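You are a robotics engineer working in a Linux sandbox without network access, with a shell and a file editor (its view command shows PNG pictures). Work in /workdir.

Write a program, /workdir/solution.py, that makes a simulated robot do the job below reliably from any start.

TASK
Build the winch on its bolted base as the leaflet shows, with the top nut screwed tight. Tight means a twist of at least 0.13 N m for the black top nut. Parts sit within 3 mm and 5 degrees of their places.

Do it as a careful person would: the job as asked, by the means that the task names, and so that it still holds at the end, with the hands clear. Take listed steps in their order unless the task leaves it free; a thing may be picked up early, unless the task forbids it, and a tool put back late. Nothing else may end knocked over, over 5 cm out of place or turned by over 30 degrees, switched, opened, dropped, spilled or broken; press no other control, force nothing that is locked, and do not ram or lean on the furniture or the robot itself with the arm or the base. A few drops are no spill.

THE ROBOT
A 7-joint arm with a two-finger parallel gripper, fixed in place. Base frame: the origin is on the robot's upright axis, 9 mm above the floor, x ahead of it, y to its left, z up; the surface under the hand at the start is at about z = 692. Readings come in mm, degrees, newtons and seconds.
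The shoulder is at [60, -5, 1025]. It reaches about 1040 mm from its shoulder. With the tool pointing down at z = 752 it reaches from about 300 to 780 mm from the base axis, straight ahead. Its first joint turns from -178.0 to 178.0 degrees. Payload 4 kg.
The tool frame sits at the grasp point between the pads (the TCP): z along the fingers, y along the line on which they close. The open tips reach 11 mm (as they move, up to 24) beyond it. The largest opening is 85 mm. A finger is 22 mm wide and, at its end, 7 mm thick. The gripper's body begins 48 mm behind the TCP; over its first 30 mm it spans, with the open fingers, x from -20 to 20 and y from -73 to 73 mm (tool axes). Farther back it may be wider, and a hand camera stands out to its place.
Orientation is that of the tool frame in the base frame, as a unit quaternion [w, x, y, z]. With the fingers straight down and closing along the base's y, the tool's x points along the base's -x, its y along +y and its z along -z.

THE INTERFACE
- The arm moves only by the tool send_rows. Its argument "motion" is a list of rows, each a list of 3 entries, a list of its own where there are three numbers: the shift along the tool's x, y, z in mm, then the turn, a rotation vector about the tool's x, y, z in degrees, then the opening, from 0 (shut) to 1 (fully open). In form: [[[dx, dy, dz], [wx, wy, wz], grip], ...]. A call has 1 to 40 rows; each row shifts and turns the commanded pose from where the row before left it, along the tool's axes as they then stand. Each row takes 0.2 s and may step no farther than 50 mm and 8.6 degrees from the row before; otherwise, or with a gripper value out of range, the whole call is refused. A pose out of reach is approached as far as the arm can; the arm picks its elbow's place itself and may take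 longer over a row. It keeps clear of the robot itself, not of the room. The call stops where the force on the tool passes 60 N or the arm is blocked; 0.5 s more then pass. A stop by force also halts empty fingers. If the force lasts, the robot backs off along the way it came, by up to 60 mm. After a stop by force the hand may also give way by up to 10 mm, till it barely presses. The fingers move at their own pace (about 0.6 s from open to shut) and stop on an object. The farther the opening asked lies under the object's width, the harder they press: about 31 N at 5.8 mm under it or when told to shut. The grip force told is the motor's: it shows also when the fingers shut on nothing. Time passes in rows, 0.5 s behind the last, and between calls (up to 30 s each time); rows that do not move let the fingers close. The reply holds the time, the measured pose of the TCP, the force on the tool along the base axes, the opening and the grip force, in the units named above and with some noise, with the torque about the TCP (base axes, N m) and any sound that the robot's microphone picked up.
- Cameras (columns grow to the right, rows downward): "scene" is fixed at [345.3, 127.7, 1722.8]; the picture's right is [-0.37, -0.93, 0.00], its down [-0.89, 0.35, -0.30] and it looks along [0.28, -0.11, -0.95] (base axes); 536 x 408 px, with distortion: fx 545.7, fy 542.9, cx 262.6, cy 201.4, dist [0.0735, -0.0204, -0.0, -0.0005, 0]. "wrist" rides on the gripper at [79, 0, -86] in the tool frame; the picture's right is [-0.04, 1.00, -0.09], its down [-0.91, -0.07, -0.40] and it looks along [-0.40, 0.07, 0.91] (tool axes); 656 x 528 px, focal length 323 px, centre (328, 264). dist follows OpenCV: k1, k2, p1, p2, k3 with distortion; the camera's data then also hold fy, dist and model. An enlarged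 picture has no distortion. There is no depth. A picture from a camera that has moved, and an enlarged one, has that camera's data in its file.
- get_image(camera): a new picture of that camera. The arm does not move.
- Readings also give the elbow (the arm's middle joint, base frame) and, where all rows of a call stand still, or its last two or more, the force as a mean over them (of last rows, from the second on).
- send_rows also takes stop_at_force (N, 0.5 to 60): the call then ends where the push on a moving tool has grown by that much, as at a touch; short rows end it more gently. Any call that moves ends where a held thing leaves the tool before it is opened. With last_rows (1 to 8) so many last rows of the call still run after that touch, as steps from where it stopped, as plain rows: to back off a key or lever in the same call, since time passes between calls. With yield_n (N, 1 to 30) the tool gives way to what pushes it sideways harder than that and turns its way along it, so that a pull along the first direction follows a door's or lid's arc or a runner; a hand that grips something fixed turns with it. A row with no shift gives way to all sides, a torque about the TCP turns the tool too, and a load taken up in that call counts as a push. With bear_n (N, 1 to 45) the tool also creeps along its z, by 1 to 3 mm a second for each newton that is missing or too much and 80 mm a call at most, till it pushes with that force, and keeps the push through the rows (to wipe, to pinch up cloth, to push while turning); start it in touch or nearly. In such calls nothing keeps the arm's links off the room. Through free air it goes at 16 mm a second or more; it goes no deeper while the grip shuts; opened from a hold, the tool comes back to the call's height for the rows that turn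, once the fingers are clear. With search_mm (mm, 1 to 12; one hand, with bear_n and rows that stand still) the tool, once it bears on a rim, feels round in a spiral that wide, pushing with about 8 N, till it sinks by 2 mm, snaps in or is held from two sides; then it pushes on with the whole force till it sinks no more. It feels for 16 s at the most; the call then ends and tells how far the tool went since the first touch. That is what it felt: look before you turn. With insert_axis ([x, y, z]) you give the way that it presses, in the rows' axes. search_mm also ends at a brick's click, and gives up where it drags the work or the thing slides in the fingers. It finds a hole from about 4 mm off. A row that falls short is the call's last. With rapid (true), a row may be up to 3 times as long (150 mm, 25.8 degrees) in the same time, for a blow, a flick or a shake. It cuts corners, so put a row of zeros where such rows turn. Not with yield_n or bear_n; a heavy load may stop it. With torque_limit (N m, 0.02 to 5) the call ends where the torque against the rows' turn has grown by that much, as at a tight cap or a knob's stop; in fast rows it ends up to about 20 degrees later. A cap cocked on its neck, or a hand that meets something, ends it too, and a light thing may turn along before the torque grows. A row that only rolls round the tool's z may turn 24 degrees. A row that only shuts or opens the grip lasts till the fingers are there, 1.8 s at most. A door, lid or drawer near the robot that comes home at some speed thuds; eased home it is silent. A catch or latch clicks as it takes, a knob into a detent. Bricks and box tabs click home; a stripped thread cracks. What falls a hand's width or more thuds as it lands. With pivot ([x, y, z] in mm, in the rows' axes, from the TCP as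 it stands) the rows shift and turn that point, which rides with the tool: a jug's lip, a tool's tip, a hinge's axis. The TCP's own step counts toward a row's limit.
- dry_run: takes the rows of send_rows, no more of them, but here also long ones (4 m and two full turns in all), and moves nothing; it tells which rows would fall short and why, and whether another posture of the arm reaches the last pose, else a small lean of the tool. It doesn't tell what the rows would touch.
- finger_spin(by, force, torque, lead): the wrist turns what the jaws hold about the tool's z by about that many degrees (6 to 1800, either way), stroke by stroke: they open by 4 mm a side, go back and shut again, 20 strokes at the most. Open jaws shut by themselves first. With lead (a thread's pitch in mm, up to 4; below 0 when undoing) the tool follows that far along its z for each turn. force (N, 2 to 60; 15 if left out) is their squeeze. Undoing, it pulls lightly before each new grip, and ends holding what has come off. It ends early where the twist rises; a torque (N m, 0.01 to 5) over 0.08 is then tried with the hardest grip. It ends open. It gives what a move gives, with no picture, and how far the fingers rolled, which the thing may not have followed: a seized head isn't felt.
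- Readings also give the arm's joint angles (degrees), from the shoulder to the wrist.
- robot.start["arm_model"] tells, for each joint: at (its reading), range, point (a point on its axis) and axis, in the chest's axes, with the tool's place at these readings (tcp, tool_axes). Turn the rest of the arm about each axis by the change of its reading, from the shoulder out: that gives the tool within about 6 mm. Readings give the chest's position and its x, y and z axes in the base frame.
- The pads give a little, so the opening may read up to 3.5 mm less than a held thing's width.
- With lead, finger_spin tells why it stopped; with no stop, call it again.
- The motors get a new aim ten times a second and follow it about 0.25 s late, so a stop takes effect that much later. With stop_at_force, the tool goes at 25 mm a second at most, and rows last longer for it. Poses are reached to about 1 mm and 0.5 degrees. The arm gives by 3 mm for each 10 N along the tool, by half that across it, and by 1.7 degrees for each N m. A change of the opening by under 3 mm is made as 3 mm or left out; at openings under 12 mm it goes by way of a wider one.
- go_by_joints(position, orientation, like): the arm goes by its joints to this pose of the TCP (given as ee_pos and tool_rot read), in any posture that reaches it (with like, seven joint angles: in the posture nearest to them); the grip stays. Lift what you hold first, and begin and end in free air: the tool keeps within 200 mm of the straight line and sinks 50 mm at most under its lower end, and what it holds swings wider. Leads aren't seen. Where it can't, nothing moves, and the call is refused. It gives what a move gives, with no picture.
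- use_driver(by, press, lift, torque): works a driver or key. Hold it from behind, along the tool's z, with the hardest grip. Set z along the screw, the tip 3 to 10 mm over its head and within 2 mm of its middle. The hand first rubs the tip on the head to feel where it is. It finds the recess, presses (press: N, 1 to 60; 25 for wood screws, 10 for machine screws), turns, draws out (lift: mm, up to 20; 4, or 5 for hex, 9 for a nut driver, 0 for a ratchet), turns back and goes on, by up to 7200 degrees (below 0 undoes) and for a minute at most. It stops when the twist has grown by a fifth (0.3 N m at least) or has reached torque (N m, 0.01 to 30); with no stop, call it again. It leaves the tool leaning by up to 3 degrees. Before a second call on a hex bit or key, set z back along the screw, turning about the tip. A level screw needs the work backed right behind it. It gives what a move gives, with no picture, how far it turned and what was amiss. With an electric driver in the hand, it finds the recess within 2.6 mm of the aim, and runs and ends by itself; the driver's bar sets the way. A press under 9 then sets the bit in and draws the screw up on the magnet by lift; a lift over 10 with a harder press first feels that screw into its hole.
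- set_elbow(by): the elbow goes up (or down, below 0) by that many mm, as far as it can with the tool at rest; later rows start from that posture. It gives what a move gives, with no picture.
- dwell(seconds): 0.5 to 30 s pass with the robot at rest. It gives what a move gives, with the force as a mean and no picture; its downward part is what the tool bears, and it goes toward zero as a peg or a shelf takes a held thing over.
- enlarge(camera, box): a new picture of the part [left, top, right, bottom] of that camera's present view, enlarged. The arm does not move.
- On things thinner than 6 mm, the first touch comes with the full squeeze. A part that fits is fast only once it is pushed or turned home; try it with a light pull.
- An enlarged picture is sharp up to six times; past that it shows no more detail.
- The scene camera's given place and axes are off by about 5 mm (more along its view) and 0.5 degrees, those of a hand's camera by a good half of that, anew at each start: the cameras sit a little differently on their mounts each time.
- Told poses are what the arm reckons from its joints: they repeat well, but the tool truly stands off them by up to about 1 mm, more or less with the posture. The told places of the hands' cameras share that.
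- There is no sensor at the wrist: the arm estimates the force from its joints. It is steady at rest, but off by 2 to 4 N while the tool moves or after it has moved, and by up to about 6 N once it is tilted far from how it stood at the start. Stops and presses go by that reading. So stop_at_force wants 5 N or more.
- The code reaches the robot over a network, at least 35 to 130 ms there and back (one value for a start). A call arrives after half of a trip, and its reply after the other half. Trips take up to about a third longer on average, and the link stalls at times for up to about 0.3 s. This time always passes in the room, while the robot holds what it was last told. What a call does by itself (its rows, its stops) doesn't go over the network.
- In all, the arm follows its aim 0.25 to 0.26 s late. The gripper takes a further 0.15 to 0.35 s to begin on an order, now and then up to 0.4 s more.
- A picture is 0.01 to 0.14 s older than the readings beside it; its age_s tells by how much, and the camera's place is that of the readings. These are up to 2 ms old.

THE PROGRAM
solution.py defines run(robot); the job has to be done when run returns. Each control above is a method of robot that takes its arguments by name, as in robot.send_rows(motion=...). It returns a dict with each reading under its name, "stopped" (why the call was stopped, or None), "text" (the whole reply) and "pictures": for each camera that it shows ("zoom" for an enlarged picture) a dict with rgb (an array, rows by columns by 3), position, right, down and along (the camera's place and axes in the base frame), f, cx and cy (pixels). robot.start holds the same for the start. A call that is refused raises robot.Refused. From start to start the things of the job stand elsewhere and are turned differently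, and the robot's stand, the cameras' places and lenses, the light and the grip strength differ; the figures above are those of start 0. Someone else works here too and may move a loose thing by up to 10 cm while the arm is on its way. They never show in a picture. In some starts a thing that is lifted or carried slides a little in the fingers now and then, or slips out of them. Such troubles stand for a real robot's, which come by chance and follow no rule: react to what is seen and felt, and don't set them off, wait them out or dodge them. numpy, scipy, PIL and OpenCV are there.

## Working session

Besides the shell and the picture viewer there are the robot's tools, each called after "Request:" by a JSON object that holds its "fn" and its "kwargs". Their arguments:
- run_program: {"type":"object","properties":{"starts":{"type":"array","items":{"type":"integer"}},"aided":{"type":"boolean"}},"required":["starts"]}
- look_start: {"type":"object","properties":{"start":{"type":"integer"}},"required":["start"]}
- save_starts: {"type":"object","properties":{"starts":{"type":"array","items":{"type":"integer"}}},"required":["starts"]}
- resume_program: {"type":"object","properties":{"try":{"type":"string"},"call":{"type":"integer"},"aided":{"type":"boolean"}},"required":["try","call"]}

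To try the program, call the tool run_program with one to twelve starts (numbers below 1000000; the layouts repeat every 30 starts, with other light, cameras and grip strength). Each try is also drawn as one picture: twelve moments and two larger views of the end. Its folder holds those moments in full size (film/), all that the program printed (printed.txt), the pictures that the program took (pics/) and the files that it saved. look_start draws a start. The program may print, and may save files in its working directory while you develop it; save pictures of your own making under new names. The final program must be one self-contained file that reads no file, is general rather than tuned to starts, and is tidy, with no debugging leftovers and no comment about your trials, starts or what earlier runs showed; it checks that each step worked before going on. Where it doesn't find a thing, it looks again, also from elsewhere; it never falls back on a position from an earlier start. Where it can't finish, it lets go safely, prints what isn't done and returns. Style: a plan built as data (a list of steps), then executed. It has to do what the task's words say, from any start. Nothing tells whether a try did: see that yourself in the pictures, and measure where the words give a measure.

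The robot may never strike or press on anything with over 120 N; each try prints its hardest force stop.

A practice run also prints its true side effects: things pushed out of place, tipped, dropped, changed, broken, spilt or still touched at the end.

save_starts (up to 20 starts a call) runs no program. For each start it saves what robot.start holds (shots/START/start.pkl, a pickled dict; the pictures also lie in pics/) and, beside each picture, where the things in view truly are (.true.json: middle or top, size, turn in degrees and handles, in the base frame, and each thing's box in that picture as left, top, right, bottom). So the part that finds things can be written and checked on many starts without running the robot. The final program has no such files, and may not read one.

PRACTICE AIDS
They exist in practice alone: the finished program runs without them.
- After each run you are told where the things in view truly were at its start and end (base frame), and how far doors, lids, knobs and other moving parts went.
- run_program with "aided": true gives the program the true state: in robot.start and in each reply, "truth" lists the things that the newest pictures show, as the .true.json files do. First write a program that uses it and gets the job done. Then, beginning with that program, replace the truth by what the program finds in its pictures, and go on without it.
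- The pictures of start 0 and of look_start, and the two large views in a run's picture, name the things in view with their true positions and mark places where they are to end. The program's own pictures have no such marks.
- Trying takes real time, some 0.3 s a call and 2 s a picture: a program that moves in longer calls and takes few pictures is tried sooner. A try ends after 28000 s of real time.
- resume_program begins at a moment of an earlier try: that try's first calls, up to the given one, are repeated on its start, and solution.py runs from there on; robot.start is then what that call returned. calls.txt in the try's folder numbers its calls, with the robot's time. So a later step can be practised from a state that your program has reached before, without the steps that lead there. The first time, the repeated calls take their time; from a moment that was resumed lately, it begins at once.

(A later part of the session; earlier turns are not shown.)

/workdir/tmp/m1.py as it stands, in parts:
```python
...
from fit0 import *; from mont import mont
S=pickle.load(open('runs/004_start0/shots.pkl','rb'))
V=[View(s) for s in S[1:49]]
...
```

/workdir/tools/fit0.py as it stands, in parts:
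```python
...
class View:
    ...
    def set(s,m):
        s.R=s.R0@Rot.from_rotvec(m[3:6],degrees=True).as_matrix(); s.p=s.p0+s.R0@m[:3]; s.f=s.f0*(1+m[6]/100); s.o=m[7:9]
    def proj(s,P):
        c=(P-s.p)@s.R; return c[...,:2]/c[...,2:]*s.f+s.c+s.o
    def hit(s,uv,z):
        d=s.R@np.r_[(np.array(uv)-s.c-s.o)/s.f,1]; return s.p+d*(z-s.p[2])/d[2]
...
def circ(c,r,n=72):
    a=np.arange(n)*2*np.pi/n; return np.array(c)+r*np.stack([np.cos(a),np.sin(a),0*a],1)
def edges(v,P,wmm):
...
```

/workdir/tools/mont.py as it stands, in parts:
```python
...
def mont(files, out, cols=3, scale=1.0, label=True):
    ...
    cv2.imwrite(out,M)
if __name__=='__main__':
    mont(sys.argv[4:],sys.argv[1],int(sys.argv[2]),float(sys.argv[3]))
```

View /workdir/tmp/a.png

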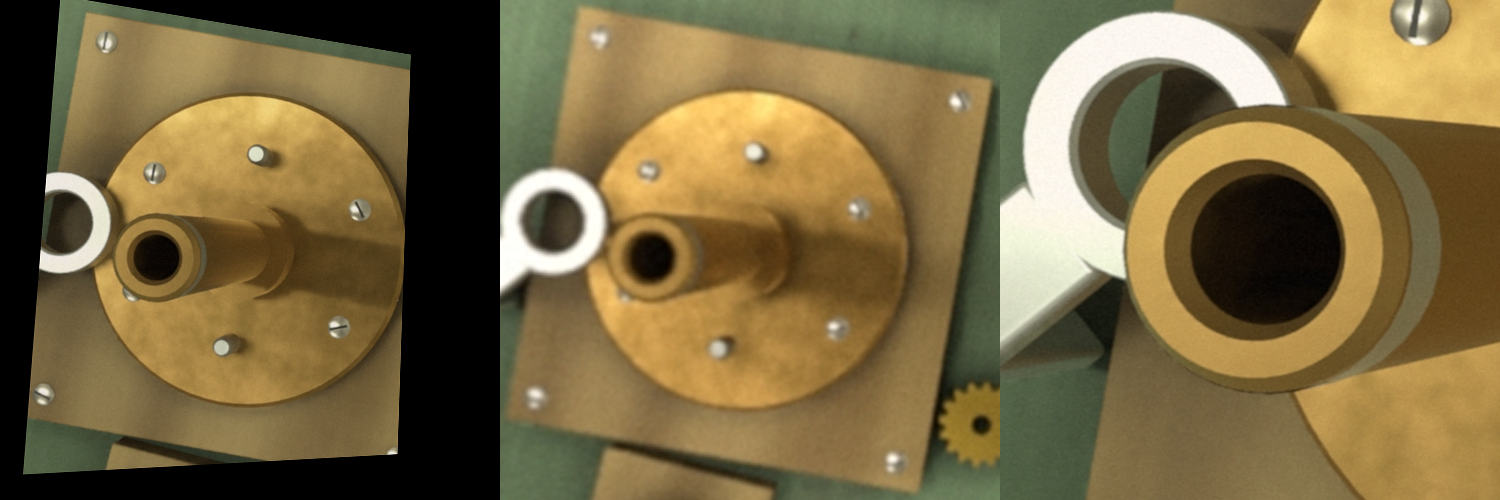

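```bash
cd /workdir; cat > tmp/m2.py <<'EOF'
import sys; sys.path.insert(0,'tools')
from fit0 import *; from mont import mont
np.set_printoptions(suppress=True,linewidth=150)
S=pickle.load(open('runs/004_start0/shots.pkl','rb'))
V=[View(s) for s in S[1:49] if s['tag']!='base']
m=np.r_[1.7,2.14,.12,.43,.03,0,0,0,0]; c=np.array([585.53,-22.24])
def pol(r,a): return c+r*np.array([np.cos(np.radians(a)),np.sin(np.radians(a))])
C={'topo':[*c,812.5,10.3],'topi':[*c,812.5,7.3],'bore':[*c,811,6.2],'disc':[*c,710,61.7],'pin1':[*pol(37,80),721,2.7],'pin2':[*pol(37,260),721,2.7]}
for a in (20,140,200,320): C[f's{a}']=[*pol(47.5,a),710.5,4.2]
def run(V,C,m,freem,ws,sig=None):
    names=list(C); x=np.r_[m,np.concatenate([C[n] for n in names])]
    for w in ws:
        [v.set(x[:9]) for v in V]; E=[]
        for v in V:
            for j,n in enumerate(names):
                if (v.pic['tag']=='top')!=(n in('topo','topi','bore')): continue
                q=x[9+4*j:13+4*j]; ok,pt,nn=edges(v,circ(q[:3],q[3]),min(w,q[3]*.3))
                if ok.sum()>10:E.append((v,j,ok,pt,nn))
        def res(x):
            [v.set(x[:9]) for v in V]; out=[]
            for v,j,ok,pt,nn in E:
                q=x[9+4*j:13+4*j]; out.append(((v.proj(circ(q[:3],q[3])[ok])-pt)*nn).sum(1)/v.f*np.linalg.norm(q[:3]-v.p))
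            return np.r_[np.concatenate(out),(x[:9]-m)*(np.array(sig) if freem else 100)]
        r=least_squares(res,x,loss='cauchy',f_scale=max(0.08,w/5),max_nfev=12); x=r.x
    print('mount',x[:9].round(3),'med',np.median(abs(r.fun)).round(3))
    for j,n in enumerate(names): print('  ',n,x[9+4*j:13+4*j].round(2))
    return x
if __name__=='__main__':
    x=run(V,C,m,1,(1,.6,.4),[.01,.01,.1,.1,.1,.1,100,100,100])
    run(V,C,m,1,(1,.6,.4),[.01,.01,.1,.1,.1,.1,.1,.01,.01])
    m=x[:9]
    P={'gear':(49,(678,-92),[(703,4.1)]),'washer':(53,(554,-142),[(714,21.5),(714,12.8)]),'bearing':(55,(726,-67),[(707,16.4),(707,12.3)]),'bearing2':(57,(561,388),[(707,16.4),(707,12.3)]),'spacer':(59,(765,294),[(701,15.5),(701,12.8)]),
    'drum':(61,(689,142),[(748,29),(748,17),(707,58.5)]),'ljaw':(63,(536,312),[(705.5,21.3),(705.5,12.4),(694,37.4)]),'red':(65,(384,-223),[(700,26),(700,22.8)]),'ujaw':(67,(643,-289),[(703,19.3),(703,12.3),(695,37)]),
    'spindle':(71,(360,-159),[(769,10.3)]),'nut':(73,(466,241),[(704,18),(704,12.8)])}
    ims=[]
    for n,(i,cc,L) in P.items():
        W=[View(S[i]),View(S[i+1])]; print(n); y=run(W,{f'c{k}':[*cc,*l] for k,l in enumerate(L)},m,0,(2,1.2,.7,.4,.3))
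        for v in W:
            im=v.pic['rgb'][...,::-1].copy()
            for q in y[9:].reshape(-1,4):
                for p in v.proj(circ(q[:3],q[3],36)): cv2.circle(im,tuple(np.round(p).astype(int)),2,(0,0,255),-1)
            ims.append(im[40:490,100:556])
    mont(ims,'tmp/a.png',6,0.58)
EOF
time python3 tmp/m2.py
```

```text
mount [-1.056  1.754 -1.702  0.413  0.871 -1.876  0.    -0.    -0.   ] med 0.128
   topo [585.9  -22.13 812.91  10.39]
   topi [585.85 -22.12 813.01   7.35]
   bore [585.89 -22.14 811.4    6.15]
   disc [585.82 -22.11 711.65  62.74]
   pin1 [590.69  14.31 725.71   2.83]
   pin2 [581.03 -58.53 723.87   2.89]
   s20 [629.78  -4.65 716.34   4.45]
   s140 [548.63   6.99 715.52   4.11]
   s200 [541.88 -39.71 715.89   4.13]
   s320 [623.22 -51.1  716.58   4.41]
mount [ 0.325  0.941  0.21   0.516  0.332 -0.871  0.75  -1.27  -3.457] med 0.123
   topo [585.79 -22.16 810.34  10.34]
   topi [585.77 -22.16 810.33   7.31]
   bore [585.77 -22.17 808.83   6.12]
   disc [585.7  -22.13 710.48  62.18]
   pin1 [591.18  13.79 724.11   2.81]
   pin2 [580.25 -58.11 722.22   2.86]
   s20 [629.55  -5.67 715.14   4.41]
   s140 [549.49   7.42 714.44   4.02]
   s200 [541.8  -38.73 714.58   4.05]
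   s320 [622.14 -51.58 715.31   4.37]
gear
mount [-1.056  1.754 -1.702  0.413  0.871 -1.876 -0.    -0.    -0.   ] med 0.081
   c0 [679.8  -91.22 706.15   3.74]
washer
mount [-1.056  1.754 -1.702  0.413  0.533 -1.876 -0.    -0.    -0.   ] med 0.021
   c0 [ 556.4  -140.83  728.54   20.68]
   c1 [ 556.4  -140.83  728.39   11.51]
bearing
mount [-1.056  1.754 -1.702  0.413  0.478 -1.876  0.    -0.    -0.   ] med 0.091
   c0 [728.3  -64.58 712.57  16.39]
   c1 [728.65 -64.93 709.77  12.05]
bearing2
mount [-1.056  1.754 -1.702  0.413  0.871 -1.876  0.    -0.    -0.   ] med 0.074
   c0 [562.33 389.02 708.3   16.83]
   c1 [562.29 388.84 708.01  12.59]
spacer
mount [-1.056  1.754 -1.702  0.413  0.871 -1.876  0.    -0.    -0.   ] med 0.077
   c0 [764.51 294.25 699.47  14.5 ]
   c1 [765.49 296.49 707.78  12.41]
drum
mount [-1.056  1.754 -1.702  0.7    0.871 -1.876 -0.    -0.    -0.   ] med 0.067
   c0 [691.18 141.81 756.3   28.3 ]
   c1 [691.22 141.87 756.44  16.62]
   c2 [690.54 142.54 704.64  59.51]
ljaw
mount [-1.056  1.754 -1.702  0.413  0.538 -1.876 -0.    -0.    -0.   ] med 0.032
   c0 [538.48 312.49 717.07  19.72]
   c1 [538.47 312.5  717.06  11.51]
   c2 [538.55 312.52 706.01  35.55]
red
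mount [-1.056  1.754 -1.702  0.413  0.871 -1.876 -0.    -0.    -0.   ] med 0.128
   c0 [ 384.4  -222.47  701.82   24.67]
   c1 [ 383.14 -222.1   698.82   24.87]
ujaw
mount [-1.056  1.754 -1.702  0.958  0.871 -1.876 -0.    -0.    -0.   ] med 0.068
   c0 [ 645.83 -288.59  711.48   18.87]
   c1 [ 645.67 -288.71  710.89   11.75]
   c2 [ 646.13 -288.85  702.82   36.19]
spindle
mount [-1.056  1.754 -1.702  0.413  0.871 -1.876  0.    -0.    -0.   ] med 0.095
   c0 [ 362.43 -159.31  777.26    9.27]
nut
mount [-1.056  1.754 -1.702  0.413  0.422 -1.876 -0.    -0.    -0.   ] med 0.018
   c0 [468.85 242.58 715.67  17.49]
   c1 [468.86 242.58 715.66  12.34]
real	0m17.429s
user	0m25.508s
sys	0m0.220s
```

View /workdir/tmp/a.png

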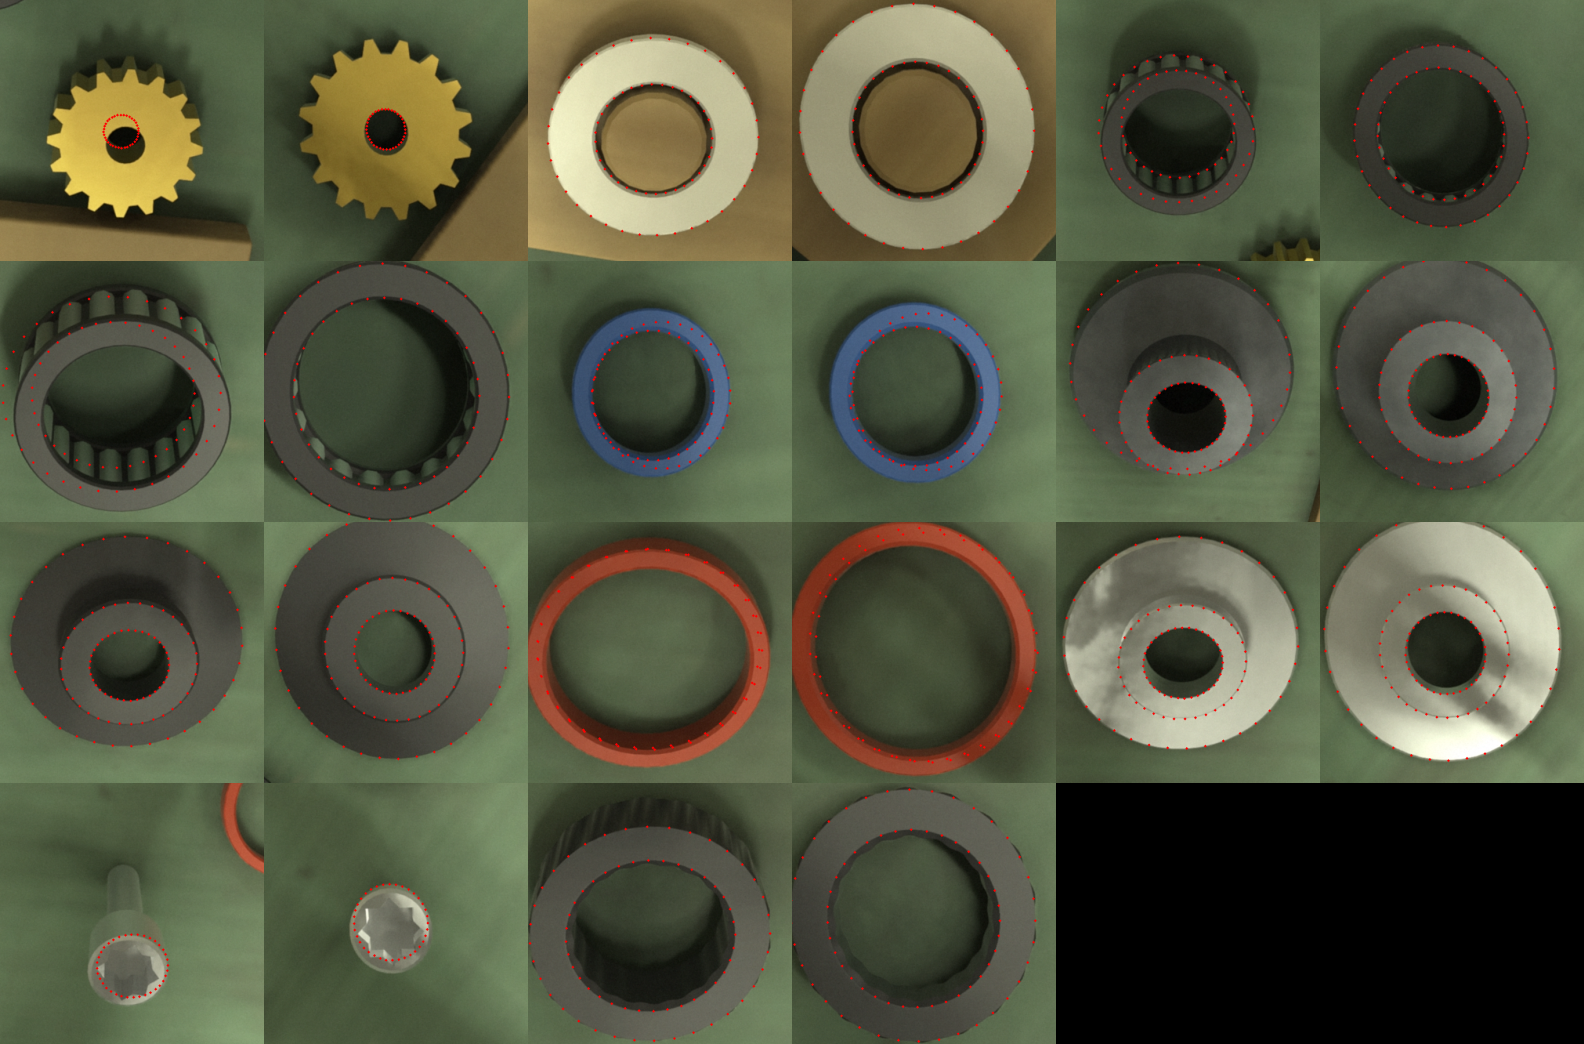

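```bash
cd /workdir; cat > src/explib.py <<'EOF'
import numpy as np, pickle, time, cv2
from scipy.spatial.transform import Rotation as Rot
np.set_printoptions(suppress=True,linewidth=150)
def quat2R(q): return Rot.from_quat([q[1],q[2],q[3],q[0]]).as_matrix()
def R2q(R):
    q=Rot.from_matrix(R).as_quat(); return [float(q[3]),float(q[0]),float(q[1]),float(q[2])]
def down(yaw, tilt=0):
    "tool x points to yaw; tilt>0 tips fingers toward tool +x"
    return Rot.from_euler('z',yaw,degrees=True).as_matrix()@np.diag([1.,-1,-1])@Rot.from_euler('y',tilt,degrees=True).as_matrix()
Z3=[0,0,0]
class Arm:
    def __init__(s,robot):
        s.robot=robot; s.take(robot.start); s.grip=min(1,s.r['finger_gap']/85) if s.r['finger_force']<2 else 0; s.shots=[]; s.cp=s.p.copy(); s.cR=s.R.copy()
    def take(s,r):
        s.r=r; s.p=np.array(r['ee_pos'],float); s.R=quat2R(r['tool_rot']); return r
    def show(s,tag):
        r=s.r; known=('stopped','text','t','ee_pos','tool_rot','contact_force','moment','finger_gap','finger_force','joint angles','elbow','chest position','chest axes','pictures','truth',"joints allow a turn about the tool's z of")
        print(tag,s.p,'err',np.round(s.p-s.cp,1),np.round(Rot.from_matrix(s.R@s.cR.T).as_rotvec(degrees=True),1),'t',r['t'],'F',r['contact_force'],'M',r['moment'],'gap',r['finger_gap'],r['finger_force'],r['stopped'] or '',{k:v for k,v in r.items() if k not in known} or '')
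    def rows(s,p,R,step=40,turn=8):
        rv=Rot.from_matrix(s.cR.T@R).as_rotvec(degrees=True); d=np.array(p,float)-s.cp
        n=max(1,int(np.ceil(max(np.linalg.norm(d)/step,np.linalg.norm(rv)/turn))))
        out=[]
        for i in range(n):
            Ri=s.cR@Rot.from_rotvec(rv*i/n,degrees=True).as_matrix()
            out.append([(Ri.T@d/n).tolist(),(rv/n).tolist(),s.grip])
        return out
    def sync(s): s.cp=s.p.copy(); s.cR=s.R.copy()
    def go(s,p,R=None,step=40,turn=8,v=True,**kw):
        R=s.cR if R is None else R
        rows=s.rows(p,R,step,turn); s.cp=np.array(p,float); s.cR=R
        for i in range(0,len(rows),40):
            r=s.take(s.robot.send_rows(motion=rows[i:i+40],**kw))
            if r['stopped']: break
        if v or r['stopped']: s.show('go')
        if r['stopped']: s.cp=s.p.copy()
        return r
    def jump(s,p,R,v=True):
        az=np.degrees(np.arctan2(p[1],p[0]-60)); yaw=np.degrees(np.arctan2(R[1,0],R[0,0]))
        s.cp=np.array(p,float); s.cR=R
        r=s.take(s.robot.go_by_joints(position=s.cp.tolist(),orientation=R2q(R),like=[float(az),40,0,80,0,60,float((yaw-az+180)%360-180)]))
        if v: s.show('jump'); print(r['joint angles'])
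    def still(s,n=3,v=True,**kw):
        r=s.take(s.robot.send_rows(motion=[[Z3,Z3,s.grip]]*n,**kw))
        if v: s.show('still')
    def jaw(s,mm,v=True):
        s.grip=float(np.clip(mm/85,0,1))
        r=s.take(s.robot.send_rows(motion=[[[0,0,0],[0,0,0],s.grip]]))
        if v: s.show(f'jaw {mm}')
        return r
    def shot(s,tag,pt=None,rad=None):
        if pt is None:
            rr=s.robot.get_image(camera='wrist'); pic=rr['pictures']['wrist']
            M=np.array([pic['right'],pic['down'],pic['along']]).T
            s.mount=(s.R.T@M,s.R.T@(pic['position']-s.p),pic['f'])
        else:
            Rm,tm,f=s.mount
            c=Rm.T@(s.R.T@(np.array(pt)-s.p)-tm)
            u,v=328+f*c[0]/c[2],264+f*c[1]/c[2]
            h=min(264,max(44,f*rad/c[2])); w=h*656/528
            u=np.clip(u,w,656-w); v=np.clip(v,h,528-h)
            box=[int(round(x)) for x in (u-w,v-h,u+w,v+h)]
            rr=s.robot.enlarge(camera='wrist',box=box); pic=rr['pictures']['zoom']
            pic=dict(pic); pic['box']=box
        d=dict(pic); d['rgb']=np.array(pic['rgb']); d.update(tag=tag,p=s.p.copy(),R=s.R.copy(),gap=s.r['finger_gap'],q=s.r['joint angles'],truth=rr.get('truth'))
        s.shots.append(d); return d
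    def save(s): pickle.dump(s.shots,open('shots.pkl','wb'))
EOF
cat src/explib.py > solution.py; cat >> solution.py <<'EOF'
def run(robot):
    a=Arm(robot); a.shot('start')
    T=np.array([585.7,-22.2,812.])
    a.jump(T+[0,0,150],down(0))
    rng=np.random.default_rng(0)
    for yaw in (0,-80,80):
        for (x,y,z,tilt) in ((0,0,30,0),(80,0,25,0),(70,70,40,0),(70,-70,40,0),(40,0,140,0),(20,0,45,25),(60,0,35,-20),(10,0,70,0)):
            R=down(yaw,tilt); p=T-down(yaw)@np.array([x,y,z])
            if x==0: a.jump(p+[0,0,50],R,v=False)
            a.go(p,R,v=False); a.shot('top',T,22)
            if tilt==0 and y==0 and z<100:
                a.shot('disc',T-[0,0,95],65)
    for t in robot.start['truth']:
        if 'holder' in t['name']: continue
        c=np.array(t['centre']); az=np.degrees(np.arctan2(c[1],c[0]-60)); R=down(az,15 if 'spacer' in t['name'] else 0)
        for k,off in enumerate((-35,35)):
            top=t['foot_top_z'][1]
            p=np.r_[c[:2],top]-R@[75,off,60]
            if np.hypot(*(p-T)[:2])<150 or 'red' in t['name']: p[2]=840
            if k==0: a.jump(np.r_[p[:2],880],R,v=False)
            else: a.go(np.r_[p[:2],880],R,v=False)
            a.go(p,R,v=False)
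            a.shot(t['name'],c,max(t['size'][:2])*0.7)
            a.go(np.r_[p[:2],880],R,v=False)
    a.save()
EOF
```

```text
(no output)
```

Request:
{"fn": "run_program", "kwargs": {"starts": [0], "aided": true}}

```text
start 0: the program ran to its end; ended at 185 s after 166 calls; force stops 0; side effects: none; picture: runs/005_start0/film.png
truly, at the start (base frame, mm): brass gear middle [678.0, -92.0, 697.0], turned -173.0 degrees; brass gear middle [524.0, 159.0, 697.0], turned -1.0 degrees; white thrust washer middle [554.0, -142.0, 712.0], turned -91.0 degrees; roller bearing middle [726.0, -67.0, 699.0], turned 82.0 degrees; roller bearing middle [561.0, 388.0, 699.0], turned 167.0 degrees; blue spacer middle [765.0, 294.0, 696.0], turned -45.0 degrees; winch drum middle [689.0, 142.0, 720.0], turned 3.0 degrees; black lower jaw middle [536.0, 312.0, 699.0], turned 111.0 degrees; red stripper ring middle [384.0, -223.0, 696.0], turned 85.0 degrees; silver upper jaw middle [643.0, -289.0, 697.0], turned 12.0 degrees; feeder arm middle [506.0, -19.0, 705.0], turned -142.0 degrees; winch spindle middle [360.0, -159.0, 730.0], turned -106.0 degrees; black top nut middle [466.0, 241.0, 698.0], turned -80.0 degrees; wooden parts holder middle [534.0, -218.0, 711.0], turned -105.0 degrees
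truly, at the end (base frame, mm): brass gear middle [678.0, -92.0, 697.0], turned -173.0 degrees; brass gear middle [524.0, 159.0, 697.0], turned -1.0 degrees; white thrust washer middle [554.0, -142.0, 712.0], turned -91.0 degrees; roller bearing middle [726.0, -67.0, 699.0], turned 82.0 degrees; roller bearing middle [561.0, 388.0, 699.0], turned 167.0 degrees; blue spacer middle [765.0, 294.0, 696.0], turned -45.0 degrees; winch drum middle [689.0, 142.0, 720.0], turned 3.0 degrees; black lower jaw middle [536.0, 312.0, 699.0], turned 111.0 degrees; red stripper ring middle [384.0, -223.0, 696.0], turned 85.0 degrees; silver upper jaw middle [643.0, -289.0, 697.0], turned 12.0 degrees; feeder arm middle [506.0, -19.0, 705.0], turned -142.0 degrees; winch spindle middle [360.0, -159.0, 730.0], turned -106.0 degrees; black top nut middle [466.0, 241.0, 698.0], turned -80.0 degrees
jump [585.6 -21.6 962. ] err [-0.1  0.6  0. ] [0. 0. 0.] t 8.0 F [1.0, -1.6, -0.7] M [0.3, 0.18, 0.04] gap 85.1 0.0  
[-2.5, 33.1, 0.0, 76.6, 0.1, 70.3, 2.4]
```

```bash
cd /workdir; cat > tmp/m3.py <<'EOF'
import sys; sys.path.insert(0,'tools')
from fit0 import *; from mont import mont
np.set_printoptions(suppress=True,linewidth=150)
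S=pickle.load(open('runs/005_start0/shots.pkl','rb'))
tops=[View(s) for s in S if s['tag']=='top']
m=np.r_[1.7,2.14,.12,.43,.03,0,0,0,0]; c=np.array([585.53,-22.24,812.3])
L=[(0,10.36),(0,7.33),(-1.55,6.14)]
obs=[]
for v in tops:
    v.set(m); x=c.copy()
    g=cv2.GaussianBlur(v.pic['rgb'][...,0],(0,0),1.5); mk=(g<70).astype(np.uint8)&(v.pic['rgb'][...,1]<=v.pic['rgb'][...,0].astype(int)+4)
    cs=[k for k in cv2.findContours(mk,cv2.RETR_EXTERNAL,cv2.CHAIN_APPROX_NONE)[0] if len(k)>100]
    k=min(cs,key=lambda k:np.linalg.norm(k.mean((0,1))-v.proj(c))); x=v.hit(cv2.fitEllipse(k)[0],c[2]-1.55)+[0,0,1.55]
    for w in (.6,.4,.3):
        E=[(dz,r,*edges(v,circ(x+[0,0,dz],r),w)) for dz,r in L]
        r=least_squares(lambda x:np.concatenate([((v.proj(circ(x+[0,0,dz],r)[ok])-pt)*nn).sum(1) for dz,r,ok,pt,nn in E]),x,loss='cauchy',f_scale=.5); x=r.x
    obs.append((x-v.p)@v.R)
def res(x):
    [v.set(np.r_[x[3:9],0,0,0]) for v in tops]; out=[]
    for v,o in zip(tops,obs):
        o=o*[1,1,1+x[10]/100]
        e=(x[:3]-v.p)@v.R-o*(1+x[9]/100); out.append(v.R@e)
    return np.r_[np.concatenate(out),x[10]*wf]
for wf in (0.001,100):
    r=least_squares(res,np.r_[c,np.zeros(8)],loss='soft_l1',f_scale=0.2); print(r.x.round(3), r.fun.std())
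    print(np.sqrt(np.diag(np.linalg.inv(r.jac.T@r.jac))).round(3)*r.fun.std())
for v,e in zip(tops,r.fun[:-1].reshape(-1,3)): print(e.round(2),v.pic['q'])
EOF
python3 tmp/m3.py
```

```text
[585.695 -22.272 807.972   1.688  -0.573   2.864   0.165  -0.057   0.262   0.589  -0.2  ] 0.13688662861290457
[0.03914958 0.03928646 0.18931421 0.10896176 0.13661286 0.1995807  0.04051844 0.03914958 0.04270863 0.07556142 0.11717495]
[585.7   -22.271 807.988   1.679  -0.594   2.674   0.162  -0.058   0.262   0.513  -0.   ] 0.14181676406454663
[0.0414105  0.04013414 0.20038709 0.11331159 0.13770408 0.17642005 0.03942506 0.04041778 0.04424683 0.06651206 0.00141817]
[-0.07  0.22 -0.04] [-2.6, 41.1, 0.0, 86.4, 0.1, 52.6, 2.5]
[-0.29  0.16 -0.26] [-3.2, 33.2, -0.3, 103.8, 0.3, 42.8, 2.7]
[0.06 0.03 0.05] [6.0, 33.0, 0.0, 100.3, 0.3, 46.6, -6.3]
[-0.09  0.11  0.06] [-11.6, 33.7, -0.2, 98.9, 0.1, 47.3, 11.4]
[0.04 0.11 0.31] [-3.1, 28.6, -0.5, 86.4, 0.3, 65.0, 2.5]
[ 0.12  0.01 -0.07] [-5.5, 28.0, -2.6, 117.6, -1.2, 9.3, 4.6]
[-0.09 -0.2   0.14] [-2.1, 47.2, 0.7, 76.0, 0.3, 76.8, 2.5]
[ 0.09  0.05 -0.03] [-2.8, 36.7, 0.0, 86.1, -0.2, 57.1, 2.8]
[-0.14 -0.1   0.01] [-2.0, 40.9, 1.1, 86.4, -1.0, 52.7, -76.6]
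[-0.02 -0.07 -0.04] [7.4, 40.2, 1.9, 89.2, -1.5, 50.6, -85.0]
[-0.11  0.02 -0.34] [6.9, 47.3, 2.5, 70.9, -2.2, 62.0, -84.2]
[ 0.19 -0.16 -0.  ] [5.2, 31.7, 1.4, 102.9, -1.2, 45.3, -83.2]
[ 0.02  0.12 -0.12] [3.2, 32.6, 2.6, 79.2, -1.6, 68.2, -80.5]
[-0.03  0.11 -0.19] [22.7, 41.3, 14.5, 89.8, 19.5, 52.2, -104.2]
[-0.21 -0.13 -0.03] [-14.0, 44.3, -11.5, 84.0, -13.3, 58.4, -66.9]
[ 0.19 -0.15  0.2 ] [-1.8, 37.7, -0.6, 84.2, 0.5, 58.1, -78.9]
[0.1  0.02 0.02] [-3.6, 41.1, -1.7, 86.3, 1.5, 52.6, 81.4]
[ 0.15 -0.08  0.1 ] [-12.9, 40.9, -2.5, 87.7, 2.0, 51.3, 89.8]
[0.25 0.19 0.19] [-12.3, 32.4, -3.1, 101.7, 2.5, 45.7, 87.9]
[-0.11 -0.02 -0.31] [-11.0, 48.2, -1.8, 69.3, 1.6, 62.7, 89.1]
[ 0.22 -0.09  0.19] [-8.6, 33.2, -2.9, 78.5, 1.8, 68.2, 85.5]
[-0.19 -0.1   0.05] [-27.2, 43.4, -14.0, 86.4, -18.6, 55.3, 107.8]
[-0.16 -0.2  -0.01] [9.3, 43.2, 11.9, 85.6, 14.0, 56.2, 71.4]
[ 0.07  0.17 -0.01] [-3.4, 37.6, 0.4, 84.2, -0.3, 58.0, 84.1]
```

```bash
cd /workdir; cat > tmp/m4.py <<'EOF'
import sys; sys.path.insert(0,'tools')
from fit0 import *; from mont import mont
from scipy.ndimage import maximum_filter
np.set_printoptions(suppress=True,linewidth=150)
S=pickle.load(open('runs/005_start0/shots.pkl','rb'))+pickle.load(open('runs/004_start0/shots.pkl','rb'))
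m=np.r_[1.68,-.58,2.75,.163,-.058,.262,0,0,0]
def grad(v):
    im=v.img; v.gx=cv2.Sobel(im,-1,1,0)/8; v.gy=cv2.Sobel(im,-1,0,1)/8
def score(v,C,n=90):
    a=np.arange(n)*2*np.pi/n; u=np.stack([np.cos(a),np.sin(a),0*a],1)
    uv=v.proj(C[:,None,:3]+C[:,None,3:]*u).astype(np.float32); t=np.roll(uv,-1,1)-np.roll(uv,1,1); t/=np.linalg.norm(t,axis=2,keepdims=True)+1e-9
    out=[]
    for i in range(0,len(C),20000):
        q=uv[i:i+20000]; tt=t[i:i+20000]
        g=cv2.remap(v.gx,q[...,0],q[...,1],1)*tt[...,1:]-cv2.remap(v.gy,q[...,0],q[...,1],1)*tt[...,:1]
        g=np.linalg.norm(g,axis=2); out.append(np.log(g+0.05).mean(1))
    return np.concatenate(out)
truth=[t for t in pickle.load(open('runs/005_start0/shots.pkl','rb'))[0]['truth']]
import json
truth=json.load(open('shots/0/pics/000_scene.true.json'))['things']
key={'brass gear':(11,4.0),'white thrust washer':(22,21.5),'roller bearing':(15,12.6),'blue spacer':(9,15.8),'winch drum':(56,17.2),'black lower jaw':(13.5,12.3),'red stripper ring':(8,23),'silver upper jaw':(11,12.3),'winch spindle':(77,10.5),'black top nut':(12,13.3)}
ims=[]
for t in truth:
    if t['name'] not in key: continue
    c=np.array(t['centre']); V=[View(s) for s in S if s['tag']==t['name']]; [v.set(m) for v in V]
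    V=[v for v in V if np.linalg.norm(v.proj(c)-[328,264])<250]; [grad(v) for v in V]
    h,r=key[t['name']]; x=np.r_[c[:2],692+h,r]
    for st in (.3,.1):
        g=np.arange(-4,5)*st; G=np.stack(np.meshgrid(g,g,g,g),-1).reshape(-1,4)+x; x=G[sum(score(v,G) for v in V).argmax()]
    R=t['size'][0]/2+2; H=t['foot_top_z'][1]-692+2
    rr,zz=np.meshgrid(np.arange(2,R,.1),np.arange(-2,H,.25)); G=np.stack([0*rr+x[0],0*rr+x[1],692+zz,rr],-1).reshape(-1,4)
    A=np.exp(sum(score(v,G) for v in V)/len(V)).reshape(rr.shape)
    pk=np.argwhere((A==maximum_filter(A,(7,7))));pk=sorted(pk,key=lambda k:-A[tuple(k)])[:8]
    print(t['name'],len(V),c,x.round(2),' '.join(f'(r{rr[tuple(k)]:.1f} z{zz[tuple(k)]:.1f} {A[tuple(k)]:.2f})' for k in pk))
V=[View(s) for s in S if s['tag'] in('disc','top')]; [v.set(m) for v in V]; [grad(v) for v in V]
D=[v for v in V if v.pic['tag']=='disc'][::2]
def prof(V,x,r0,r1,z0,z1,n=8):
    rr,zz=np.meshgrid(np.arange(r0,r1,.1),np.arange(z0,z1,.25)); G=np.stack([0*rr+x[0],0*rr+x[1],692+zz,rr],-1).reshape(-1,4)
    A=np.exp(sum(score(v,G) for v in V)/len(V)).reshape(rr.shape)
    pk=np.argwhere((A==maximum_filter(A,(7,7))));pk=sorted(pk,key=lambda k:-A[tuple(k)])[:n]
    print(np.round(x,2),' '.join(f'(r{rr[tuple(k)]:.1f} z{zz[tuple(k)]:.1f} {A[tuple(k)]:.2f})' for k in pk))
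c=np.array([585.7,-22.27])
prof(D,c,55,68,5,25,4);prof(D,c,10,24,12,40,5);prof([v for v in V if v.pic['tag']=='top'][:12],c,5,14,106,119,7)
for x in ([591.5,14,721,2.85],[579.8,-58.3,721,2.85],[629.5,-6,712,4.3],[542,-38.5,712,4.3],[622,-52,712,4.3]):
    for st in (.4,.1):
        g=np.arange(-4,5)*st; G=np.stack(np.meshgrid(g,g,g*2,g/2),-1).reshape(-1,4)+x; x=G[sum(score(v,G,30) for v in D).argmax()]
    print(np.hypot(*(x[:2]-c)),np.degrees(np.arctan2(*(x[:2]-c)[::-1])),end=' ');prof(D,x,1.5,6,15,35,3)
EOF
time python3 tmp/m4.py
```

```text
brass gear 4 [678. -92. 697.] [677.5 -92.2 703.7   4.2] (r4.2 z11.8 2.23) (r3.6 z6.0 0.51) (r3.9 z2.5 0.48) (r14.1 z11.8 0.32) (r16.7 z11.5 0.32) (r16.8 z4.5 0.24) (r2.8 z1.2 0.23) (r2.6 z0.0 0.23)
brass gear 4 [524. 159. 697.] [523.3 159.4 704.    4.2] (r4.2 z12.0 1.20) (r3.5 z7.0 0.27) (r2.8 z4.0 0.25) (r14.0 z12.0 0.24) (r4.1 z1.2 0.23) (r3.3 z2.8 0.22) (r2.0 z7.2 0.22) (r16.6 z12.0 0.21)
white thrust washer 4 [ 554. -142.  712.] [ 552.9 -142.2  714.3   21.6] (r12.0 z22.2 1.94) (r10.8 z23.8 1.35) (r21.6 z22.2 1.31) (r12.7 z22.8 0.84) (r9.8 z23.8 0.18) (r10.2 z5.8 0.18) (r10.0 z-0.5 0.15) (r15.3 z-1.5 0.15)
roller bearing 4 [726. -67. 699.] [725.2 -66.7 708.   12.4] (r16.7 z15.0 0.51) (r12.4 z16.0 0.51) (r12.0 z14.2 0.48) (r12.0 z4.8 0.31) (r12.3 z2.2 0.29) (r12.0 z1.2 0.28) (r11.8 z9.5 0.28) (r12.6 z0.2 0.25)
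roller bearing 4 [561. 388. 699.] [560.5 387.5 707.4  12.4] (r16.5 z15.8 0.59) (r12.4 z15.8 0.54) (r12.1 z13.8 0.43) (r12.3 z3.0 0.30) (r12.3 z0.5 0.24) (r11.3 z7.5 0.22) (r16.4 z3.2 0.21) (r11.4 z9.2 0.21)
blue spacer 4 [765. 294. 696.] [764.3 294.3 701.2  16.1] (r16.1 z9.2 0.58) (r12.0 z9.0 0.49) (r12.4 z10.8 0.38) (r12.1 z0.8 0.37) (r16.5 z2.8 0.33) (r13.1 z6.2 0.28) (r13.0 z-1.8 0.23) (r13.8 z0.0 0.17)
winch drum 4 [689. 142. 720.] [688.7 141.7 748.3  17.1] (r17.1 z56.2 1.57) (r16.9 z18.0 0.50) (r29.0 z56.2 0.50) (r56.9 z17.0 0.41) (r59.8 z13.2 0.36) (r14.5 z29.0 0.30) (r61.7 z8.8 0.23) (r11.8 z41.8 0.23)
black lower jaw 4 [536. 312. 699.] [535.2 311.4 705.8  12. ] (r12.0 z13.8 0.80) (r20.6 z13.8 0.64) (r37.2 z2.0 0.60) (r21.5 z12.8 0.32) (r21.7 z9.8 0.29) (r11.9 z1.8 0.27) (r11.5 z7.5 0.22) (r10.0 z0.5 0.19)
red stripper ring 4 [ 384. -223.  696.] [ 383.8 -222.2  700.1   22. ] (r26.5 z8.2 0.75) (r22.0 z8.0 0.63) (r22.8 z9.0 0.45) (r22.0 z1.5 0.43) (r26.8 z2.8 0.24) (r26.6 z1.0 0.22) (r28.1 z1.0 0.21) (r25.7 z-2.0 0.18)
silver upper jaw 4 [ 643. -289.  697.] [ 642.8 -288.6  703.5   12. ] (r12.0 z11.5 1.80) (r37.3 z2.5 1.08) (r11.6 z2.8 0.77) (r36.2 z4.5 0.76) (r19.1 z11.0 0.36) (r20.1 z7.2 0.24) (r10.4 z-1.0 0.19) (r21.0 z5.5 0.17)
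winch spindle 4 [ 360. -159.  730.] [ 358.8 -158.3  768.3   10.8] (r9.8 z77.2 0.49) (r10.8 z76.2 0.49) (r10.7 z58.0 0.23) (r5.8 z1.5 0.20) (r6.8 z77.5 0.19) (r6.7 z67.0 0.19) (r8.8 z71.2 0.18) (r10.2 z54.0 0.17)
black top nut 4 [466. 241. 698.] [465.4 241.2 704.2  12.9] (r12.9 z12.2 0.55) (r18.3 z12.2 0.39) (r11.9 z11.5 0.25) (r11.6 z3.5 0.22) (r12.6 z10.0 0.21) (r12.2 z-0.2 0.19) (r11.6 z8.8 0.18) (r11.4 z6.8 0.17)
[585.7  -22.27] (r60.8 z19.0 0.66) (r62.7 z14.8 0.40) (r62.7 z17.0 0.39) (r55.0 z6.8 0.12)
[585.7  -22.27] (r11.8 z32.5 0.23) (r18.6 z32.2 0.23) (r18.7 z20.0 0.20) (r18.9 z21.0 0.20) (r19.4 z24.0 0.20)
[585.7  -22.27] (r6.2 z114.5 1.01) (r7.4 z116.0 0.71) (r11.9 z114.2 0.60) (r10.4 z116.0 0.47) (r12.3 z110.5 0.28) (r5.9 z118.2 0.27) (r6.5 z107.2 0.22)
37.16079789240267 79.76962269510844 [592.3  14.3 723.2   2.8] (r2.8 z31.2 1.59) (r3.8 z27.2 0.62) (r1.5 z20.8 0.30)
37.27421226531824 -100.66781250063649 [578.8 -58.9 723.2   2.8] (r2.8 z31.0 0.96) (r3.8 z27.8 0.43) (r4.3 z22.0 0.35)
47.23965389373627 19.24425493870513 [630.3   -6.7  711.4    4.45] (r4.4 z19.2 0.91) (r2.2 z26.8 0.41) (r1.5 z28.2 0.38)
47.57565448840413 -160.69290332664804 [540.8  -38.   711.4    4.35] (r4.3 z19.2 0.62) (r1.5 z26.2 0.58) (r3.8 z16.5 0.47)
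47.34349902573744 -40.313820524297526 [621.8 -52.9 711.6   4.4] (r4.4 z19.5 0.95) (r1.5 z26.5 0.41) (r1.5 z20.0 0.35)
real	0m23.009s
user	0m21.193s
sys	0m3.554s
```

```bash
cd /workdir
cat src/explib.py > solution.py; cat >> solution.py <<'EOF'
def run(robot):
    a=Arm(robot); a.shot('start')
    sc=robot.start['pictures']['scene']
    p=np.array([480,-30,1000.]); d=p-sc['position']; d/=np.linalg.norm(d)
    a.jump(p,down(0))
    z=np.array([0,0,-1.]); z-=d*(z@d); z/=np.linalg.norm(z)
    def snap(tag,c,rad):
        c=a.p+a.R@c-sc['position']; k=sc['f']/(c@sc['along']); u=sc['cx']+k*(c@sc['right']); v=sc['cy']+k*(c@sc['down']); h=rad*k
        pic=dict(robot.enlarge(camera='scene',box=[int(max(0,u-h*1.3)),int(max(0,v-h)),int(u+h*1.3),int(v+h)])['pictures']['zoom']); pic.update(tag=tag,p=a.p,R=a.R,gap=a.r['finger_gap']); a.shots.append(pic)
    p=p+z*60
    for k in (0,1):
        R=np.stack([np.cross(-d,z),-d,z],1) if k==0 else np.stack([d,np.cross(z,d),z],1)
        a.go(p,R); snap('all',[0,0,-100],135)
        for g in (85,55,30,0):
            a.jaw(g); snap('f',[0,0,-30],65)
        a.jaw(85)
    a.save()
EOF
```

```text
(no output)
```

Request:
{"fn": "run_program", "kwargs": {"starts": [2], "aided": true}}

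```text
start 2: the program ran to its end; ended at 27 s after 24 calls; force stops 0; side effects: none; picture: runs/006_start2/film.png
truly, at the start (base frame, mm): brass gear middle [440.0, 399.0, 753.0], turned -67.0 degrees; brass gear middle [469.0, 201.0, 753.0], turned 110.0 degrees; white thrust washer middle [543.0, -50.0, 769.0], turned 109.0 degrees; roller bearing middle [553.0, 245.0, 755.0], turned -17.0 degrees; roller bearing middle [431.0, 322.0, 755.0], turned -9.0 degrees; blue spacer middle [433.0, 254.0, 752.0], turned 158.0 degrees; winch drum middle [669.0, 415.0, 777.0], turned 179.0 degrees; black lower jaw middle [718.0, 269.0, 755.0], turned 156.0 degrees; red stripper ring middle [723.0, 121.0, 752.0], turned 9.0 degrees; silver upper jaw middle [727.0, -15.0, 753.0], turned 178.0 degrees; feeder arm middle [734.0, 145.0, 752.0], turned -120.0 degrees; winch spindle middle [692.0, -53.0, 788.0], turned 99.0 degrees; black top nut middle [338.0, 38.0, 754.0], turned 65.0 degrees; wooden parts holder middle [582.0, -115.0, 768.0], turned -59.0 degrees
truly, at the end (base frame, mm): brass gear middle [440.0, 399.0, 753.0], turned -67.0 degrees; brass gear middle [469.0, 201.0, 753.0], turned 110.0 degrees; white thrust washer middle [543.0, -50.0, 769.0], turned 109.0 degrees; roller bearing middle [553.0, 245.0, 755.0], turned -17.0 degrees; roller bearing middle [431.0, 322.0, 755.0], turned -9.0 degrees; blue spacer middle [433.0, 254.0, 752.0], turned 158.0 degrees; winch drum middle [669.0, 415.0, 777.0], turned 179.0 degrees; black lower jaw middle [718.0, 269.0, 755.0], turned 156.0 degrees; red stripper ring middle [723.0, 121.0, 752.0], turned 9.0 degrees; silver upper jaw middle [727.0, -15.0, 753.0], turned 178.0 degrees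; feeder arm middle [734.0, 145.0, 752.0], turned -120.0 degrees; winch spindle middle [692.0, -53.0, 788.0], turned 99.0 degrees; black top nut middle [338.0, 38.0, 754.0], turned 65.0 degrees; wooden parts holder middle [582.0, -115.0, 768.0], turned -59.0 degrees
jump [479.9 -30.3 999.9] err [-0.1 -0.3 -0.1] [-0.1  0.  -0.1] t 8.8 F [0.7, -0.1, 0.9] M [-0.09, 0.14, -0.11] gap 85.2 0.0  
[-17.4, 19.0, -17.9, 93.3, 6.3, 68.7, -1.9]
go [474.9 -71.8 957.4] err [-0.1 -0.4  0.6] [ 0.1  0.1 -0.3] t 10.6 F [0.1, -0.5, 1.0] M [0.2, 0.05, -0.11] gap 85.2 0.2  
jaw 85 [474.9 -71.6 957.2] err [-0.1 -0.2  0.4] [ 0.1  0.1 -0.2] t 11.6 F [0.2, -0.6, 1.2] M [0.24, 0.07, -0.11] gap 85.2 0.0  {'mean force': [0.23, -0.53, 1.22]}
jaw 55 [474.9 -71.6 957.3] err [-0.1 -0.2  0.5] [ 0.1  0.1 -0.2] t 12.9 F [0.4, -0.6, 1.2] M [0.23, 0.08, -0.14] gap 55.2 0.1  {'mean force': [0.24, -0.57, 1.2]}
jaw 30 [474.9 -71.6 957.3] err [-0.1 -0.2  0.5] [ 0.1  0.1 -0.2] t 14.4 F [0.2, -0.6, 1.2] M [0.23, 0.08, -0.11] gap 30.5 0.0  {'mean force': [0.26, -0.56, 1.23]}
jaw 0 [474.9 -71.6 957.3] err [-0.1 -0.2  0.5] [ 0.1  0.1 -0.2] t 15.8 F [0.2, -0.6, 1.3] M [0.24, 0.06, -0.13] gap 0.0 40.9  {'mean force': [0.24, -0.56, 1.28]}
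jaw 85 [474.9 -71.6 957.3] err [-0.1 -0.2  0.5] [ 0.1  0.1 -0.2] t 17.5 F [0.2, -0.6, 1.3] M [0.23, 0.06, -0.11] gap 85.2 0.0  {'mean force': [0.25, -0.59, 1.33]}
go [475.1 -71.2 956.7] err [ 0.1  0.2 -0.1] [-0.  -0.1  0. ] t 20.5 F [0.4, 0.8, 1.1] M [-0.12, 0.2, -0.01] gap 85.2 0.0  
jaw 85 [475.  -71.2 956.6] err [ 0.   0.2 -0.2] [-0.  -0.3 -0.1] t 21.5 F [0.4, 0.8, 1.1] M [-0.13, 0.2, -0.01] gap 85.2 0.2  {'mean force': [0.4, 0.79, 1.07]}
jaw 55 [475.1 -71.1 957.1] err [0.1 0.3 0.3] [0.1 0.  0. ] t 22.8 F [0.2, 0.5, 1.4] M [-0.02, 0.15, 0.01] gap 55.2 0.1  {'mean force': [0.19, 0.54, 1.26]}
jaw 30 [475.1 -71.1 957.1] err [0.1 0.3 0.3] [0.1 0.  0. ] t 24.1 F [0.2, 0.5, 1.4] M [-0.03, 0.14, -0.02] gap 30.5 0.1  {'mean force': [0.13, 0.5, 1.32]}
jaw 0 [475.1 -71.1 957.1] err [0.1 0.3 0.3] [0.1 0.  0. ] t 25.4 F [0.1, 0.6, 1.3] M [-0.02, 0.14, 0.0] gap 0.0 40.1  {'mean force': [0.16, 0.49, 1.36]}
jaw 85 [475.1 -71.1 957.1] err [0.1 0.3 0.3] [0.1 0.  0. ] t 27.0 F [0.1, 0.5, 1.5] M [-0.01, 0.14, 0.0] gap 85.2 0.1  {'mean force': [0.18, 0.52, 1.38]}
```

```bash
cd /workdir; cat > tmp/m5.py <<'EOF'
import sys; sys.path.insert(0,'tools')
from fit0 import *; from mont import mont
S=pickle.load(open('runs/006_start2/shots.pkl','rb'))[1:]
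ims=[]
for i in (0,3,5,6,7,8):
    s=S[i]; v=View(s); im=(255*(s['rgb'][...,::-1]/255)**.55).astype(np.uint8); ax=0 if i<5 else 1; st=20 if s['tag']=='all' else 10
    for u in range(-120,121,st):
        for z in range(-240,31,st):
            q=np.zeros(3); q[ax]=u; q[2]=z; p=tuple(np.round(v.proj(s['p']+s['R']@q)).astype(int)); cv2.circle(im,p,2 if u==0 or z==0 else 1,(0,0,255),-1)
            if u==-6*st and z%20==0: cv2.putText(im,str(z),p,0,.35,(255,0,0))
            if z==20 and u%(2*st)==0: cv2.putText(im,str(u),p,0,.35,(255,0,0))
    ims.append(im)
mont(ims,'tmp/a.png',3)
EOF
python3 tmp/m5.py
```

```text
(no output)
```

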